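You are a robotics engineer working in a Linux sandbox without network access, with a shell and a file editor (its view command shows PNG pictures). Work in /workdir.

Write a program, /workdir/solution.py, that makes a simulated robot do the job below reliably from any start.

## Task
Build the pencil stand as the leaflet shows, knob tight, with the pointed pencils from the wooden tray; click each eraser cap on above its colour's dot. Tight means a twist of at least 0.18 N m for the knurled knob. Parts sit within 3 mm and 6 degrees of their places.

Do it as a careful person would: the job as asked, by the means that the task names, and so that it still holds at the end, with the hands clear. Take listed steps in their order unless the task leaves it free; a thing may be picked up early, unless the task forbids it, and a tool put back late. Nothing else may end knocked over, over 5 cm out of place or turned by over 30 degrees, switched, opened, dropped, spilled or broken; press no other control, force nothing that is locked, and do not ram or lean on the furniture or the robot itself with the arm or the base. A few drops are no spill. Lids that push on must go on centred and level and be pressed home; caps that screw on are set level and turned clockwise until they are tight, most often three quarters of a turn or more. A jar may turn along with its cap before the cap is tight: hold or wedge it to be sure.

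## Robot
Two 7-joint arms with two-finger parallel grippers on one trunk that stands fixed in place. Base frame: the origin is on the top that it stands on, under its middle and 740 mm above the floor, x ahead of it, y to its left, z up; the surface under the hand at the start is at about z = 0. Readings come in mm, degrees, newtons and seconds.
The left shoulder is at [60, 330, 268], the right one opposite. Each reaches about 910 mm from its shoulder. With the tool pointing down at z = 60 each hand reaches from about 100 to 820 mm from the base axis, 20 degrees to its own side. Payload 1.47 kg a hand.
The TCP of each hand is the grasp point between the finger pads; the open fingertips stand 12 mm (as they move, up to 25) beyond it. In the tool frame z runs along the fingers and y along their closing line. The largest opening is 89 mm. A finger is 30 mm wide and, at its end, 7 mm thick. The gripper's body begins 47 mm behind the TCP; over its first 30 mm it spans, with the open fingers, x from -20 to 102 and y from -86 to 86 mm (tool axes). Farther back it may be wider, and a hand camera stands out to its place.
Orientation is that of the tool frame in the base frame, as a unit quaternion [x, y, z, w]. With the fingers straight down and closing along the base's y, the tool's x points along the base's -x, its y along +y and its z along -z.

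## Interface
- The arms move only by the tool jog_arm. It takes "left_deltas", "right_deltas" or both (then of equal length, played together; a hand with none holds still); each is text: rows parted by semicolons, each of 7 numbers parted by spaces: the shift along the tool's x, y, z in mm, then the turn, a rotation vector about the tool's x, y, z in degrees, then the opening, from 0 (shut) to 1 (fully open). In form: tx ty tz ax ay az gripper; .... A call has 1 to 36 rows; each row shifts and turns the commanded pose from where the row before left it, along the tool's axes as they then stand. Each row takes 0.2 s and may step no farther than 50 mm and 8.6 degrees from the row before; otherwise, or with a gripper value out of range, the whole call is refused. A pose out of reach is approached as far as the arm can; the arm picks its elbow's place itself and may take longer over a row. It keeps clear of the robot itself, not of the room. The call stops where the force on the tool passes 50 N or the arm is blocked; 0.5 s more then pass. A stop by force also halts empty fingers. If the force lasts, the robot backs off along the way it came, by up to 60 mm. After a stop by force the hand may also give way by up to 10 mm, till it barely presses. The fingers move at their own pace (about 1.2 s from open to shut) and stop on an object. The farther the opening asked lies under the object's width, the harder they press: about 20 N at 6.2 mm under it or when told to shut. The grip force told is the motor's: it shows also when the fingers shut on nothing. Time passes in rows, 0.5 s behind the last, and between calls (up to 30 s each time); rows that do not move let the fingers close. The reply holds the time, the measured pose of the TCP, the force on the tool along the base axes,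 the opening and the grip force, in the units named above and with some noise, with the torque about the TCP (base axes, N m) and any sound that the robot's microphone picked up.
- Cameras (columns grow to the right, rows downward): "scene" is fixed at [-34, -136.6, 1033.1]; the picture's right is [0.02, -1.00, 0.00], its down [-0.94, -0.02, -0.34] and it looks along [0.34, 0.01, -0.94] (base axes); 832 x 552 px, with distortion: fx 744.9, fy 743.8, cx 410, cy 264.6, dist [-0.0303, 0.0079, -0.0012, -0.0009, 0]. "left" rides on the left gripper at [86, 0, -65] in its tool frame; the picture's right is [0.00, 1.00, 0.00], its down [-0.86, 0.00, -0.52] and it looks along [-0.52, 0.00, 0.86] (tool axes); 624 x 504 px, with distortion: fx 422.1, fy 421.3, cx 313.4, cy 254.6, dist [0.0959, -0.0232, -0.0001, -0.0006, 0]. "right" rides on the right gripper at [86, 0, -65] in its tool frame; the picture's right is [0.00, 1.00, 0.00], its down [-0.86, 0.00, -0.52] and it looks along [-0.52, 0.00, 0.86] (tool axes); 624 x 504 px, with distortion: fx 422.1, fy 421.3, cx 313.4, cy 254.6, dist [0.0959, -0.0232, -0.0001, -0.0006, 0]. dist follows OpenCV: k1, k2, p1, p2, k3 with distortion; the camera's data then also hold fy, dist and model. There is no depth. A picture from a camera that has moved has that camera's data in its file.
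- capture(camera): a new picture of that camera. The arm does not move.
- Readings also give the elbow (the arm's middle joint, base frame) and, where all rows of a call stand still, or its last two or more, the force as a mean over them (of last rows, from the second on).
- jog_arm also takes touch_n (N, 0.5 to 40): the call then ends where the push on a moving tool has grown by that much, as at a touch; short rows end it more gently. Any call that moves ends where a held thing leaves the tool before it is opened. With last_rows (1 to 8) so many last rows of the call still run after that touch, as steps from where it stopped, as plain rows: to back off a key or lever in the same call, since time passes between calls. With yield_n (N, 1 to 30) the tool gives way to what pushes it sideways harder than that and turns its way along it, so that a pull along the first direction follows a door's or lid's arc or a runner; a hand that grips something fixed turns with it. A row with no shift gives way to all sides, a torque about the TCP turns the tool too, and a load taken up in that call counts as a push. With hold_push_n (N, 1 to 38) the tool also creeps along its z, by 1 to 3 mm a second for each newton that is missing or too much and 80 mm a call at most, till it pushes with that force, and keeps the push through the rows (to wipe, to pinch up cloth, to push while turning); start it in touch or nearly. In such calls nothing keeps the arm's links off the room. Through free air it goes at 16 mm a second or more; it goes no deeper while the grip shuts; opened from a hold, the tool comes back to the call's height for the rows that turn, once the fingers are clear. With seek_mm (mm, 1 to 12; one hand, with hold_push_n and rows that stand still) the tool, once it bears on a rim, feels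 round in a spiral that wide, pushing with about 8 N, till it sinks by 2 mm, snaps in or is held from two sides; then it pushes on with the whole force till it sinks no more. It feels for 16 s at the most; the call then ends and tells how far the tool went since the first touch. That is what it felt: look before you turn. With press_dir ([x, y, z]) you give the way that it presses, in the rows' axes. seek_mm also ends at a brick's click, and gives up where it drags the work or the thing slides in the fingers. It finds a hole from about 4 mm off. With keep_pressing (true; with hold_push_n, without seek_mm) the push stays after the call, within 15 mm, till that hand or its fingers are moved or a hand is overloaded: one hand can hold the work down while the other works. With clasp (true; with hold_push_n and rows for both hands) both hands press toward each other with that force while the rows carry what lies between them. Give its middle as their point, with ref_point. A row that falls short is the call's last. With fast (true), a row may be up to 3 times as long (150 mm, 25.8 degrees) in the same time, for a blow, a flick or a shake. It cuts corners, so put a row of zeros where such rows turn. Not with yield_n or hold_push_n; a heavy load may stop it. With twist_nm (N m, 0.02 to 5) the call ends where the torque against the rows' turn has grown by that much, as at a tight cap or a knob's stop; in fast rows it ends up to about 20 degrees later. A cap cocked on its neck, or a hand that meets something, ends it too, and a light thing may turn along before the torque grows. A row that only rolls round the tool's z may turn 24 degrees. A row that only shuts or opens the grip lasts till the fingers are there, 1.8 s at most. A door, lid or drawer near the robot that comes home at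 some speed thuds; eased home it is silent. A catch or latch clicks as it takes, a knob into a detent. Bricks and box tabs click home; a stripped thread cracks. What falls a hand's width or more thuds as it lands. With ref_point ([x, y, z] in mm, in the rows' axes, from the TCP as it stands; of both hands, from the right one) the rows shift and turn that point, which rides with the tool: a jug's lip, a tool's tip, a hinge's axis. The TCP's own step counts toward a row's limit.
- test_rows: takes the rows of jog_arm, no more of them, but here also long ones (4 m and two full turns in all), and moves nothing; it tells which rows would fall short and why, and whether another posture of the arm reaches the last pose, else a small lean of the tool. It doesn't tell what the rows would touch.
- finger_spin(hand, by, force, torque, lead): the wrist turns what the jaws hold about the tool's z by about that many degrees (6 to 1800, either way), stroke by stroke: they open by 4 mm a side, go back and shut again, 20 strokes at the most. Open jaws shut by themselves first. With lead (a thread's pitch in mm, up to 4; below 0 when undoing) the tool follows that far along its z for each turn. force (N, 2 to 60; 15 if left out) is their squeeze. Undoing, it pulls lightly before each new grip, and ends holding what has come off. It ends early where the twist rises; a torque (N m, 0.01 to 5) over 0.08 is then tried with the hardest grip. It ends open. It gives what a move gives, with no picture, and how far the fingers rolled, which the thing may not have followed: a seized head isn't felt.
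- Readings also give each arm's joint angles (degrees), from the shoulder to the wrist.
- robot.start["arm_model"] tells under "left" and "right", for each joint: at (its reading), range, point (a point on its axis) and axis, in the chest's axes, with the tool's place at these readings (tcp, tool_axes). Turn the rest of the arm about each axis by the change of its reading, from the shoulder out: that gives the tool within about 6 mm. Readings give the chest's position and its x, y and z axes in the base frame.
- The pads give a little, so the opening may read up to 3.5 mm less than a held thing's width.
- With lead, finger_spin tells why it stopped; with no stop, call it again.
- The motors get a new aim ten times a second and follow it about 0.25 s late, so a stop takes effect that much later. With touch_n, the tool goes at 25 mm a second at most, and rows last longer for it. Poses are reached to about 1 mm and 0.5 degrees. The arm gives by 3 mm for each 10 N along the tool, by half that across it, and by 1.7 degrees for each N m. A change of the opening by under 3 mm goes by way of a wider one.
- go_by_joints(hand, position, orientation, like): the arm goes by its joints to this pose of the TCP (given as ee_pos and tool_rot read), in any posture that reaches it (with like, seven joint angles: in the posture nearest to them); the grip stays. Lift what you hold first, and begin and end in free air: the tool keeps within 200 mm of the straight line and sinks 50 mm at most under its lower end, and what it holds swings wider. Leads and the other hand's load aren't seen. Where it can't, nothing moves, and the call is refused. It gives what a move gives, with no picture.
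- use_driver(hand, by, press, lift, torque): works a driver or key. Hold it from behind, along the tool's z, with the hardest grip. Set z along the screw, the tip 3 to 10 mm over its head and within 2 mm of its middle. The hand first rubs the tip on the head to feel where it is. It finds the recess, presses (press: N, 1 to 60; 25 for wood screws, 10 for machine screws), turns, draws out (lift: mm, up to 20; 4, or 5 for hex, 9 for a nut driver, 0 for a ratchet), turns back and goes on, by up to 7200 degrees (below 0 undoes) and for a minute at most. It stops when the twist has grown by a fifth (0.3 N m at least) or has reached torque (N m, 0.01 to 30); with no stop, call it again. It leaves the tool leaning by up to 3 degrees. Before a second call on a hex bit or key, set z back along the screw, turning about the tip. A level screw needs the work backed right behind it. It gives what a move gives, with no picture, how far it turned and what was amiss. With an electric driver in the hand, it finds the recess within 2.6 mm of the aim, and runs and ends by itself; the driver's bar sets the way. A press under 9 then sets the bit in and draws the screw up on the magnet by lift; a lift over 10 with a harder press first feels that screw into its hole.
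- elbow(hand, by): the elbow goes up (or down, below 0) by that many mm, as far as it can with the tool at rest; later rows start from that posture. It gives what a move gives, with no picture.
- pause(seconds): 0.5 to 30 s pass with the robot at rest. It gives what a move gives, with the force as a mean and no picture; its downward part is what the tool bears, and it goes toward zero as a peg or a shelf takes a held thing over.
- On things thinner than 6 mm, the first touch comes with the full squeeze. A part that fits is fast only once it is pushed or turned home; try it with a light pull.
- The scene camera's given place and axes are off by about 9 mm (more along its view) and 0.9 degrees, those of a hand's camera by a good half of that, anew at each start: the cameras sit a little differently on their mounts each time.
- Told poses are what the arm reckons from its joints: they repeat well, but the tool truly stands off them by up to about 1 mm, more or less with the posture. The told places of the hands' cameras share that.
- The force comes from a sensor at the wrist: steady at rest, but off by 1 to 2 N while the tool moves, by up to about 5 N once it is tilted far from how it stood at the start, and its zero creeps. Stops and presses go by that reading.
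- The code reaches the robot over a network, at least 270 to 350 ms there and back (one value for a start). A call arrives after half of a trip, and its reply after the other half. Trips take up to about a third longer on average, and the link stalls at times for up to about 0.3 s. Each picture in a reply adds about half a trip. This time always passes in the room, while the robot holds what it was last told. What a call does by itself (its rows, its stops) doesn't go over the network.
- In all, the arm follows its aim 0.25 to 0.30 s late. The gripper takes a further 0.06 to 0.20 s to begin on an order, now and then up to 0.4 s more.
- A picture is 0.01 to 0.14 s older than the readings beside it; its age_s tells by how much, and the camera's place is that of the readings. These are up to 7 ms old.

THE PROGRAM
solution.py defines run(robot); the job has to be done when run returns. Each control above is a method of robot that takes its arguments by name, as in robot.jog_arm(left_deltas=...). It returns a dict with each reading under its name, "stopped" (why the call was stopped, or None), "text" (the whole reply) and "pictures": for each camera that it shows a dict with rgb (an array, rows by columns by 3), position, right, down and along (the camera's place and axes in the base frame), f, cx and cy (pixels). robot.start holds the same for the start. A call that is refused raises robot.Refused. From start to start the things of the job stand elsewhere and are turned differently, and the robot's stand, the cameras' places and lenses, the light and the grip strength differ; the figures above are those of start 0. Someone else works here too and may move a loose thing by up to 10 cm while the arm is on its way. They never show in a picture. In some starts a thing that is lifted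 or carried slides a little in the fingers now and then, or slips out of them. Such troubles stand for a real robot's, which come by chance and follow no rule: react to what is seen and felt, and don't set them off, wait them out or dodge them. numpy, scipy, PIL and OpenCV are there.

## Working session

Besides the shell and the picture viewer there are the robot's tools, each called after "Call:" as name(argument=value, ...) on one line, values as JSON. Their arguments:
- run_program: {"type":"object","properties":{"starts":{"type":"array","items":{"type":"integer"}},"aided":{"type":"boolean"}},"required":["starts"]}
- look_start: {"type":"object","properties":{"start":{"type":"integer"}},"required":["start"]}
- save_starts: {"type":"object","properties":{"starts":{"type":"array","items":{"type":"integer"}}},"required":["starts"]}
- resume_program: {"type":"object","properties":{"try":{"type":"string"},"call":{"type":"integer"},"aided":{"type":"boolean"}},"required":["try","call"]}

Start 0 reads:
time_s: 0.0
left_ee_pos: [450.0, 109.2, 273.8]
left_tool_rot: [0.0, 1.0, 0.0, 0.0]
left_wrist_force: [0.0, 0.0, 0.0]
left_wrist_torque: [0.0, 0.0, 0.0]
left_finger_gap: 88.8
left_gripper_force: 0.0
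left_joint angles: [27.1, -5.6, 2.3, 115.6, 0.2, 70.0, -150.6]
left_elbow: [80.2, 317.1, 565.0]
right_ee_pos: [396.3, -240.5, 311.4]
right_tool_rot: [0.001, 1.0, -0.001, 0.001]
right_wrist_force: [0.0, 0.0, 0.0]
right_wrist_torque: [0.0, 0.0, 0.0]
right_finger_gap: 88.8
right_gripper_force: 0.1
right_joint angles: [75.5, -39.9, -44.0, 126.3, -26.7, 85.3, -138.7]
right_elbow: [55.0, -492.9, 517.0]
chest position: [-0.1, 0.0, 268.0]
chest axes: [[1.0, -0.0002, 0.0], [0.0002, 1.0, 0.0], [0.0, 0.0, 1.0]]
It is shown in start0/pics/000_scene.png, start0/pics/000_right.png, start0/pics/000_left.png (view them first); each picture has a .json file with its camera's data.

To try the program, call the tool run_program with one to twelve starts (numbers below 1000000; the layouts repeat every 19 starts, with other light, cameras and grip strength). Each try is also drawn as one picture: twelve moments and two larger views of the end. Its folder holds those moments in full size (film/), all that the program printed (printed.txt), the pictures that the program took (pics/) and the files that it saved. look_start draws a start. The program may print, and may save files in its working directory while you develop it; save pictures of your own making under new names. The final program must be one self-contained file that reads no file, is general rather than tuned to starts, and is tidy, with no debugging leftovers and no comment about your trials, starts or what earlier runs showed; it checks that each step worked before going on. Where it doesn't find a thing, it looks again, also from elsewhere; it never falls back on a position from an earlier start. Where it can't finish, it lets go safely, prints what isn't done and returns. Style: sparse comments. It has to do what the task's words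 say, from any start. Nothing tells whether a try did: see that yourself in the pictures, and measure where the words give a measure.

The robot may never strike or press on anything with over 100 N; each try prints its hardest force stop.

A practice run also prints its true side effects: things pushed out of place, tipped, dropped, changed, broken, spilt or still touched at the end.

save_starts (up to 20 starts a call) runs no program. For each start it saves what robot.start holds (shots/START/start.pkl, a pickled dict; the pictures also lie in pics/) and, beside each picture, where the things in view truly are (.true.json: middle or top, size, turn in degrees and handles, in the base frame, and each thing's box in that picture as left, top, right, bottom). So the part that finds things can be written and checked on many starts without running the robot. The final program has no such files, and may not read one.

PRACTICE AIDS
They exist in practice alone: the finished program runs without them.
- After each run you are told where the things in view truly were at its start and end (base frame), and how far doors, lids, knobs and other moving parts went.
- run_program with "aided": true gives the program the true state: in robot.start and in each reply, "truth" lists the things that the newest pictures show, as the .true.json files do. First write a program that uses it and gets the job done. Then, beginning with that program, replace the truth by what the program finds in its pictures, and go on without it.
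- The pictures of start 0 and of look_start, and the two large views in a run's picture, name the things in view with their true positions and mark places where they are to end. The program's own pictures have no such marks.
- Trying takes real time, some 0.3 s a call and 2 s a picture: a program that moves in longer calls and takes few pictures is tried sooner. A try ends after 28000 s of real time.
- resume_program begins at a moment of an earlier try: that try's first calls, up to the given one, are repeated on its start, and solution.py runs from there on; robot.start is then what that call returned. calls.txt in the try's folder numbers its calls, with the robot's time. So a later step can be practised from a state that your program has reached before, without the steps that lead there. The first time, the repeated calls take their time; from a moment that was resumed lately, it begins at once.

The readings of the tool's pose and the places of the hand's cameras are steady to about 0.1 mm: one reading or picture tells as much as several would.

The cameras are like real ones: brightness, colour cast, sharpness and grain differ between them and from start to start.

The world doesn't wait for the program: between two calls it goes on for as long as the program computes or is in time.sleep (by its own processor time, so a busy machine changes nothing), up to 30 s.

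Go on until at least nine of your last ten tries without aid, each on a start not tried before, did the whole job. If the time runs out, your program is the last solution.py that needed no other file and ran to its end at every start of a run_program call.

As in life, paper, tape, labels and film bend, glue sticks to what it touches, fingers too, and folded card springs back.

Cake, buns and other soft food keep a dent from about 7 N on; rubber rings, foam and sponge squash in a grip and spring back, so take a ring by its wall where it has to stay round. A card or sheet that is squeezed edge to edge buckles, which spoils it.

```bash
cd /workdir; ls -laR . | head -50; cat start0/pics/*.json; nproc; free -g; python3 -c "import cv2, numpy, scipy, sys; print(cv2.__version__, numpy.__version__, scipy.__version__, sys.version)"
```

```text
.:
total 16
drwxr-xr-x  4 agent agent 4096 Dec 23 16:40 .
drwxr-xr-x 22 root  root  4096 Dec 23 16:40 ..
drwxr-xr-x  2 agent agent 4096 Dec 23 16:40 pics
drwxr-xr-x  3 agent agent 4096 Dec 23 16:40 start0

./pics:
total 8
drwxr-xr-x 2 agent agent 4096 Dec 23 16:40 .
drwxr-xr-x 4 agent agent 4096 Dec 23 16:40 ..

./start0:
total 12
drwxr-xr-x 3 agent agent 4096 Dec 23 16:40 .
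drwxr-xr-x 4 agent agent 4096 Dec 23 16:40 ..
drwxr-xr-x 2 agent agent 4096 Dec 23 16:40 pics

./start0/pics:
total 1436
drwxr-xr-x 2 agent agent   4096 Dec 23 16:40 .
drwxr-xr-x 3 agent agent   4096 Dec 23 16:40 ..
-rw-r--r-- 1 agent agent    274 Jan  1  1970 000_left.json
-rw-r--r-- 1 agent agent 428313 Jan  1  1970 000_left.png
-rw-r--r-- 1 agent agent    273 Jan  1  1970 000_right.json
-rw-r--r-- 1 agent agent 385044 Jan  1  1970 000_right.png
-rw-r--r-- 1 agent agent    277 Jan  1  1970 000_scene.json
-rw-r--r-- 1 agent agent 628117 Jan  1  1970 000_scene.png
{"position": [364.4, 109.1, 338.5], "right": [-0.0006, 1.0, -0.0006], "down": [0.8556, 0.0008, 0.5177], "along": [0.5177, -0.0003, -0.8556], "f": 422.1, "cx": 313.4, "cy": 254.6, "fy": 421.3, "dist": [0.0959, -0.0232, -0.0001, -0.0006, 0], "model": "radial", "age_s": 0.018}{"position": [309.7, -241.7, 375.1], "right": [0.0012, 1.0, -0.0019], "down": [0.855, -0.0001, 0.5186], "along": [0.5186, -0.0023, -0.855], "f": 422.1, "cx": 313.4, "cy": 254.6, "fy": 421.3, "dist": [0.0959, -0.0232, -0.0001, -0.0006, 0], "model": "radial", "age_s": 0.027}{"position": [-34.0, -136.6, 1033.1], "right": [0.0236, -0.9997, 0.0], "down": [-0.9384, -0.0222, -0.3448], "along": [0.3447, 0.0081, -0.9387], "f": 744.9, "cx": 410.0, "cy": 264.6, "fy": 743.8, "dist": [-0.0303, 0.0079, -0.0012, -0.0009, 0], "model": "radial", "age_s": 0.073}2
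               total        used        free      shared  buff/cache   available
Mem:               3           0           3           0           0           3
Swap:              0           0           0
4.12.0 2.3.5 1.16.1 3.13.15 (main, Aug  5 2026, 12:25:43) [GCC 15.3.0]
```

View /workdir/start0/pics/000_scene.png

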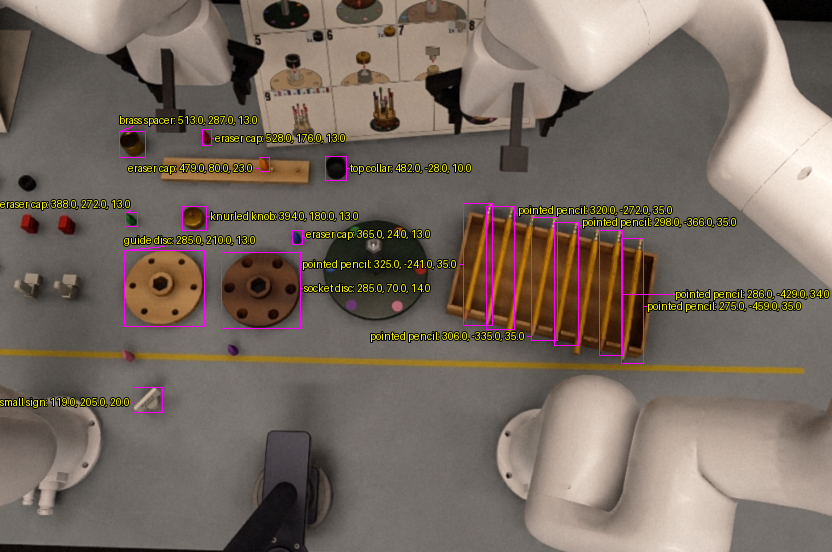

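View /workdir/start0/pics/000_right.png

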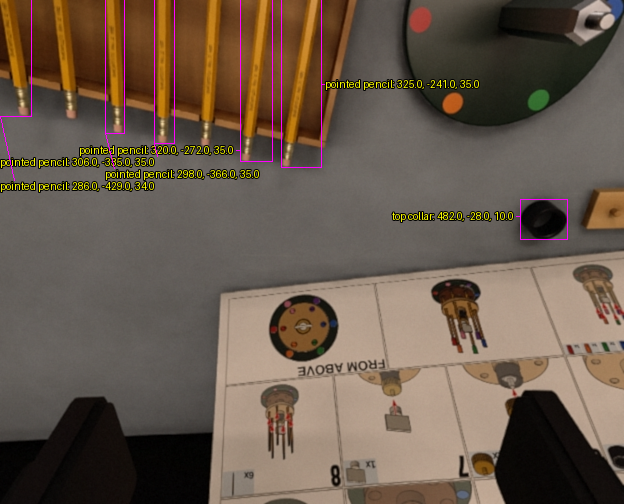

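View /workdir/start0/pics/000_left.png

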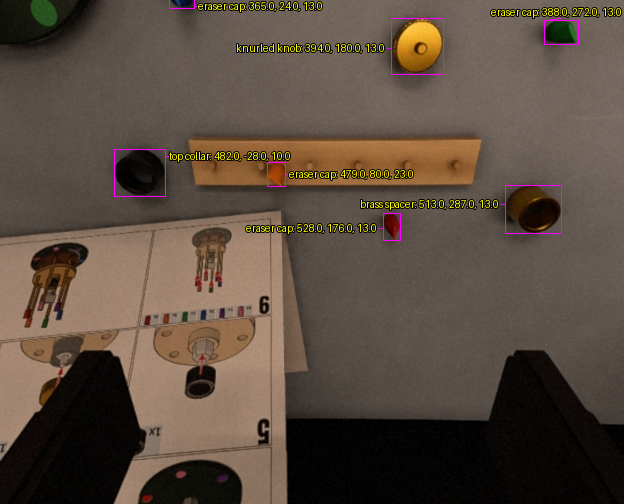

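Call:
save_starts(starts=[0,1,2,3,4,5,6,7,8,9,10,11,12,13,14,15,16,17,18])

```text
shots/0: start.pkl, pics/000_scene.true.json, pics/000_right.true.json, pics/000_left.true.json
shots/1: start.pkl, pics/000_scene.true.json, pics/000_right.true.json, pics/000_left.true.json
shots/2: start.pkl, pics/000_scene.true.json, pics/000_right.true.json, pics/000_left.true.json
shots/3: start.pkl, pics/000_scene.true.json, pics/000_right.true.json, pics/000_left.true.json
shots/4: start.pkl, pics/000_scene.true.json, pics/000_right.true.json, pics/000_left.true.json
shots/5: start.pkl, pics/000_scene.true.json, pics/000_right.true.json, pics/000_left.true.json
shots/6: start.pkl, pics/000_scene.true.json, pics/000_right.true.json, pics/000_left.true.json
shots/7: start.pkl, pics/000_scene.true.json, pics/000_right.true.json, pics/000_left.true.json
shots/8: start.pkl, pics/000_scene.true.json, pics/000_right.true.json, pics/000_left.true.json
shots/9: start.pkl, pics/000_scene.true.json, pics/000_right.true.json, pics/000_left.true.json
shots/10: start.pkl, pics/000_scene.true.json, pics/000_right.true.json, pics/000_left.true.json
shots/11: start.pkl, pics/000_scene.true.json, pics/000_right.true.json, pics/000_left.true.json
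shots/12: start.pkl, pics/000_scene.true.json, pics/000_right.true.json, pics/000_left.true.json
shots/13: start.pkl, pics/000_scene.true.json, pics/000_right.true.json, pics/000_left.true.json
shots/14: start.pkl, pics/000_scene.true.json, pics/000_right.true.json, pics/000_left.true.json
shots/15: start.pkl, pics/000_scene.true.json, pics/000_right.true.json, pics/000_left.true.json
shots/16: start.pkl, pics/000_scene.true.json, pics/000_right.true.json, pics/000_left.true.json
shots/17: start.pkl, pics/000_scene.true.json, pics/000_right.true.json, pics/000_left.true.json
shots/18: start.pkl, pics/000_scene.true.json, pics/000_right.true.json, pics/000_left.true.json
```

```bash
cd /workdir; ls -R shots/0; cat shots/0/pics/000_scene.true.json; echo; python3 -c "
import pickle
d=pickle.load(open('shots/0/start.pkl','rb'))
for k,v in d.items():
    if k!='pictures': print(k, repr(v))
print({c:{k:(v if k!='rgb' else v.shape) for k,v in p.items()} for c,p in d['pictures'].items()})
"
```

```text
shots/0:
pics
start.pkl

shots/0/pics:
000_left.json
000_left.png
000_left.true.json
000_right.json
000_right.png
000_right.true.json
000_scene.json
000_scene.png
000_scene.true.json
{"time_s": 0.0, "things": [{"name": "socket disc", "centre": [285.0, 70.0, 14.0], "size": [111.0, 112.0, 28.0], "yaw": -90.0, "tilt": 0, "foot_top_z": [0.0, 28.0], "box": [221, 252, 300, 328]}, {"name": "brass spacer", "centre": [513.0, 287.0, 13.0], "size": [31.0, 29.0, 26.0], "yaw": 114.0, "tilt": 0, "foot_top_z": [0.0, 26.0], "box": [119, 131, 145, 157]}, {"name": "guide disc", "centre": [285.0, 210.0, 13.0], "size": [111.0, 112.0, 26.0], "yaw": -90.0, "tilt": 0, "foot_top_z": [0.0, 26.0], "box": [124, 250, 204, 326]}, {"name": "top collar", "centre": [482.0, -28.0, 10.0], "size": [31.0, 29.0, 20.0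], "yaw": -11.0, "tilt": 0, "foot_top_z": [0.0, 20.0], "box": [325, 156, 346, 180]}, {"name": "pointed pencil", "centre": [325.0, -241.0, 35.0], "size": [7.0, 8.0, 190.0], "yaw": 168.0, "tilt": 90, "foot_top_z": [31.0, 38.0], "box": [463, 203, 492, 325]}, {"name": "pointed pencil", "centre": [320.0, -272.0, 35.0], "size": [7.0, 8.0, 190.0], "yaw": -12.0, "tilt": 90, "foot_top_z": [31.0, 38.0], "box": [486, 206, 514, 329]}, {"name": "pointed pencil", "centre": [306.0, -335.0, 35.0], "size": [7.0, 8.0, 190.0], "yaw": 168.0, "tilt": 90, "foot_top_z": [31.0, 38.0], "box": [531, 217, 557, 340]}, {"name": "pointed pencil", "centre": [298.0, -366.0, 35.0], "size": [7.0, 8.0, 190.0], "yaw": 168.0, "tilt": 90, "foot_top_z": [31.0, 38.0], "box": [554, 222, 578, 345]}, {"name": "pointed pencil", "centre": [286.0, -429.0, 34.0], "size": [7.0, 8.0, 190.0], "yaw": -12.0, "tilt": 90, "foot_top_z": [31.0, 38.0], "box": [599, 230, 622, 355]}, {"name": "pointed pencil", "centre": [275.0, -459.0, 35.0], "size": [7.0, 8.0, 190.0], "yaw": 168.0, "tilt": 90, "foot_top_z": [31.0, 38.0], "box": [621, 238, 643, 363]}, {"name": "knurled knob", "centre": [394.0, 180.0, 13.0], "size": [32.0, 31.0, 25.0], "yaw": 48.0, "tilt": 0, "foot_top_z": [0.0, 25.0], "box": [182, 206, 206, 230]}, {"name": "small sign", "centre": [119.0, 205.0, 20.0], "size": [38.0, 18.0, 39.0], "yaw": -41.0, "tilt": 0, "foot_top_z": [0.0, 39.0], "box": [133, 387, 162, 412]}, {"name": "eraser cap", "centre": [528.0, 176.0, 13.0], "size": [13.0, 13.0, 26.0], "yaw": 4.0, "tilt": 0, "foot_top_z": [0.0, 26.0], "box": [202, 129, 211, 145]}, {"name": "eraser cap", "centre": [479.0, 80.0, 23.0], "size": [13.0, 13.0, 26.0], "yaw": 52.0, "tilt": 0, "foot_top_z": [10.0, 36.0], "box": [259, 157, 269, 171]}, {"name": "eraser cap", "centre":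 [388.0, 272.0, 13.0], "size": [13.0, 13.0, 26.0], "yaw": 38.0, "tilt": 0, "foot_top_z": [0.0, 26.0], "box": [125, 212, 137, 226]}, {"name": "eraser cap", "centre": [365.0, 24.0, 13.0], "size": [13.0, 13.0, 26.0], "yaw": 30.0, "tilt": 0, "foot_top_z": [0.0, 26.0], "box": [292, 230, 302, 244]}]}
stopped None
text 'time_s: 0.0\nleft_ee_pos: [450.0, 109.2, 273.8]\nleft_tool_rot: [0.0, 1.0, 0.0, 0.0]\nleft_wrist_force: [0.0, 0.0, 0.0]\nleft_wrist_torque: [0.0, 0.0, 0.0]\nleft_finger_gap: 88.8\nleft_gripper_force: 0.0\nleft_joint angles: [27.1, -5.6, 2.3, 115.6, 0.2, 70.0, -150.6]\nleft_elbow: [80.2, 317.1, 565.0]\nright_ee_pos: [396.3, -240.5, 311.4]\nright_tool_rot: [0.001, 1.0, -0.001, 0.001]\nright_wrist_force: [0.0, 0.0, 0.0]\nright_wrist_torque: [0.0, 0.0, 0.0]\nright_finger_gap: 88.8\nright_gripper_force: 0.1\nright_joint angles: [75.5, -39.9, -44.0, 126.3, -26.7, 85.3, -138.7]\nright_elbow: [55.0, -492.9, 517.0]\nchest position: [-0.1, 0.0, 268.0]\nchest axes: [[1.0, -0.0002, 0.0], [0.0002, 1.0, 0.0], [0.0, 0.0, 1.0]]'
time_s 0.0
left_ee_pos [450.0, 109.2, 273.8]
left_tool_rot [0.0, 1.0, 0.0, 0.0]
left_wrist_force [0.0, 0.0, 0.0]
left_wrist_torque [0.0, 0.0, 0.0]
left_finger_gap 88.8
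left_gripper_force 0.0
left_joint angles [27.1, -5.6, 2.3, 115.6, 0.2, 70.0, -150.6]
left_elbow [80.2, 317.1, 565.0]
right_ee_pos [396.3, -240.5, 311.4]
right_tool_rot [0.001, 1.0, -0.001, 0.001]
right_wrist_force [0.0, 0.0, 0.0]
right_wrist_torque [0.0, 0.0, 0.0]
right_finger_gap 88.8
right_gripper_force 0.1
right_joint angles [75.5, -39.9, -44.0, 126.3, -26.7, 85.3, -138.7]
right_elbow [55.0, -492.9, 517.0]
chest position [-0.1, 0.0, 268.0]
chest axes [[1.0, -0.0002, 0.0], [0.0002, 1.0, 0.0], [0.0, 0.0, 1.0]]
arm_model {'left': {'at': [27.14, -5.6, 2.28, 115.59, 0.23, 69.98, -150.62], 'range': [[-175.0, 175.0], [-116.0, 118.0], [-175.0, 175.0], [-3.0, 181.0], [-175.0, 175.0], [-95.0, 178.0], [-175.0, 175.0]], 'point': [[60.0, 330.0, 0.0], [60.0, 330.0, 0.0], [34.6, 343.0, 291.6], [80.1, 317.4, 296.8], [383.6, 146.5, 252.5], [383.6, 146.5, 252.5], [449.9, 109.3, 155.5]], 'axis': [[0.0, 0.0, -1.0], [0.4561, 0.8899, 0.0], [0.0868, -0.0445, -0.9952], [0.491, 0.8712, 0.0039], [-0.8193, 0.4602, 0.3419], [0.4898, 0.8718, 0.0002], [-0.0004, 0.0, 1.0]], 'slides': [False, False, False, False, False, False, False], 'tcp': [450.0, 109.3, 5.7], 'tool_axes': [[-1.0, -0.0009, -0.0004], [-0.0009, 1.0, 0.0], [0.0004, 0.0, -1.0]]}, 'right': {'at': [75.47, -39.89, -43.98, 126.25, -26.66, 85.34, -138.66], 'range': [[-175.0, 175.0], [-116.0, 118.0], [-175.0, 175.0], [-3.0, 181.0], [-175.0, 175.0], [-95.0, 178.0], [-175.0, 175.0]], 'point': [[60.0, -330.0, 0.0], [60.0, -330.0, 0.0], [12.8, -511.9, 224.8], [55.4, -493.0, 249.1], [339.0, -290.0, 290.2], [339.0, -290.0, 290.2], [396.2, -240.1, 193.2]], 'axis': [[0.0, 0.0, 1.0], [-0.968, 0.2509, 0.0], [-0.1609, -0.6209, 0.7672], [-0.5629, 0.6963, 0.4453], [0.7489, 0.6576, -0.0815], [-0.66, 0.7513, -0.002], [0.0012, -0.0017, -1.0]], 'slides': [False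, False, False, False, False, False, False], 'tcp': [396.4, -240.3, 43.4], 'tool_axes': [[-1.0, 0.0008, -0.0012], [0.0008, 1.0, -0.0017], [0.0012, -0.0017, -1.0]]}}
{'scene': {'position': array([ -34. , -136.6, 1033.1]), 'right': array([ 0.0236, -0.9997,  0.    ]), 'down': array([-0.9384, -0.0222, -0.3448]), 'along': array([ 0.3447,  0.0081, -0.9387]), 'f': 744.9, 'cx': 410.0, 'cy': 264.6, 'fy': 743.8, 'dist': array([-0.0303,  0.0079, -0.0012, -0.0009,  0.    ]), 'model': 'radial', 'age_s': 0.073, 'rgb': (552, 832, 3)}, 'right': {'position': array([ 309.7, -241.7,  375.1]), 'right': array([ 0.0012,  1.    , -0.0019]), 'down': array([ 8.550e-01, -1.000e-04,  5.186e-01]), 'along': array([ 0.5186, -0.0023, -0.855 ]), 'f': 422.1, 'cx': 313.4, 'cy': 254.6, 'fy': 421.3, 'dist': array([ 0.0959, -0.0232, -0.0001, -0.0006,  0.    ]), 'model': 'radial', 'age_s': 0.027, 'rgb': (504, 624, 3)}, 'left': {'position': array([364.4, 109.1, 338.5]), 'right': array([-6.e-04,  1.e+00, -6.e-04]), 'down': array([8.556e-01, 8.000e-04, 5.177e-01]), 'along': array([ 5.177e-01, -3.000e-04, -8.556e-01]), 'f': 422.1, 'cx': 313.4, 'cy': 254.6, 'fy': 421.3, 'dist': array([ 0.0959, -0.0232, -0.0001, -0.0006,  0.    ]), 'model': 'radial', 'age_s': 0.018, 'rgb': (504, 624, 3)}}
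```

```bash
cd /workdir; mkdir -p tmp; cat > tmp/mont.py <<'E'
import sys, cv2, numpy as np
def mont(files, out, cols, scale=1.0):
    ims=[cv2.imread(f) for f in files]
    ims=[cv2.resize(i,None,fx=scale,fy=scale,interpolation=cv2.INTER_AREA if scale<1 else cv2.INTER_CUBIC) for i in ims]
    h=max(i.shape[0] for i in ims); w=max(i.shape[1] for i in ims)
    rows=(len(ims)+cols-1)//cols
    M=np.zeros((rows*h,cols*w,3),np.uint8)
    for k,i in enumerate(ims):
        M[k//cols*h:k//cols*h+i.shape[0],k%cols*w:k%cols*w+i.shape[1]]=i
        cv2.putText(M,files[k][-28:],(k%cols*w+3,k//cols*h+14),0,0.45,(0,255,255),1)
    cv2.imwrite(out,M)
if __name__=='__main__':
    mont(sys.argv[4:],sys.argv[1],int(sys.argv[2]),float(sys.argv[3]))
E
python3 tmp/mont.py tmp/a.png 2 1 shots/{0,1,2,3,4,5}/pics/000_scene.png
python3 tmp/mont.py tmp/b.png 2 1 shots/{6,7,8,9,10,11}/pics/000_scene.png
python3 tmp/mont.py tmp/c.png 2 1 shots/{12,13,14,15,16,17,18}/pics/000_scene.png
```

```text
(no output)
```

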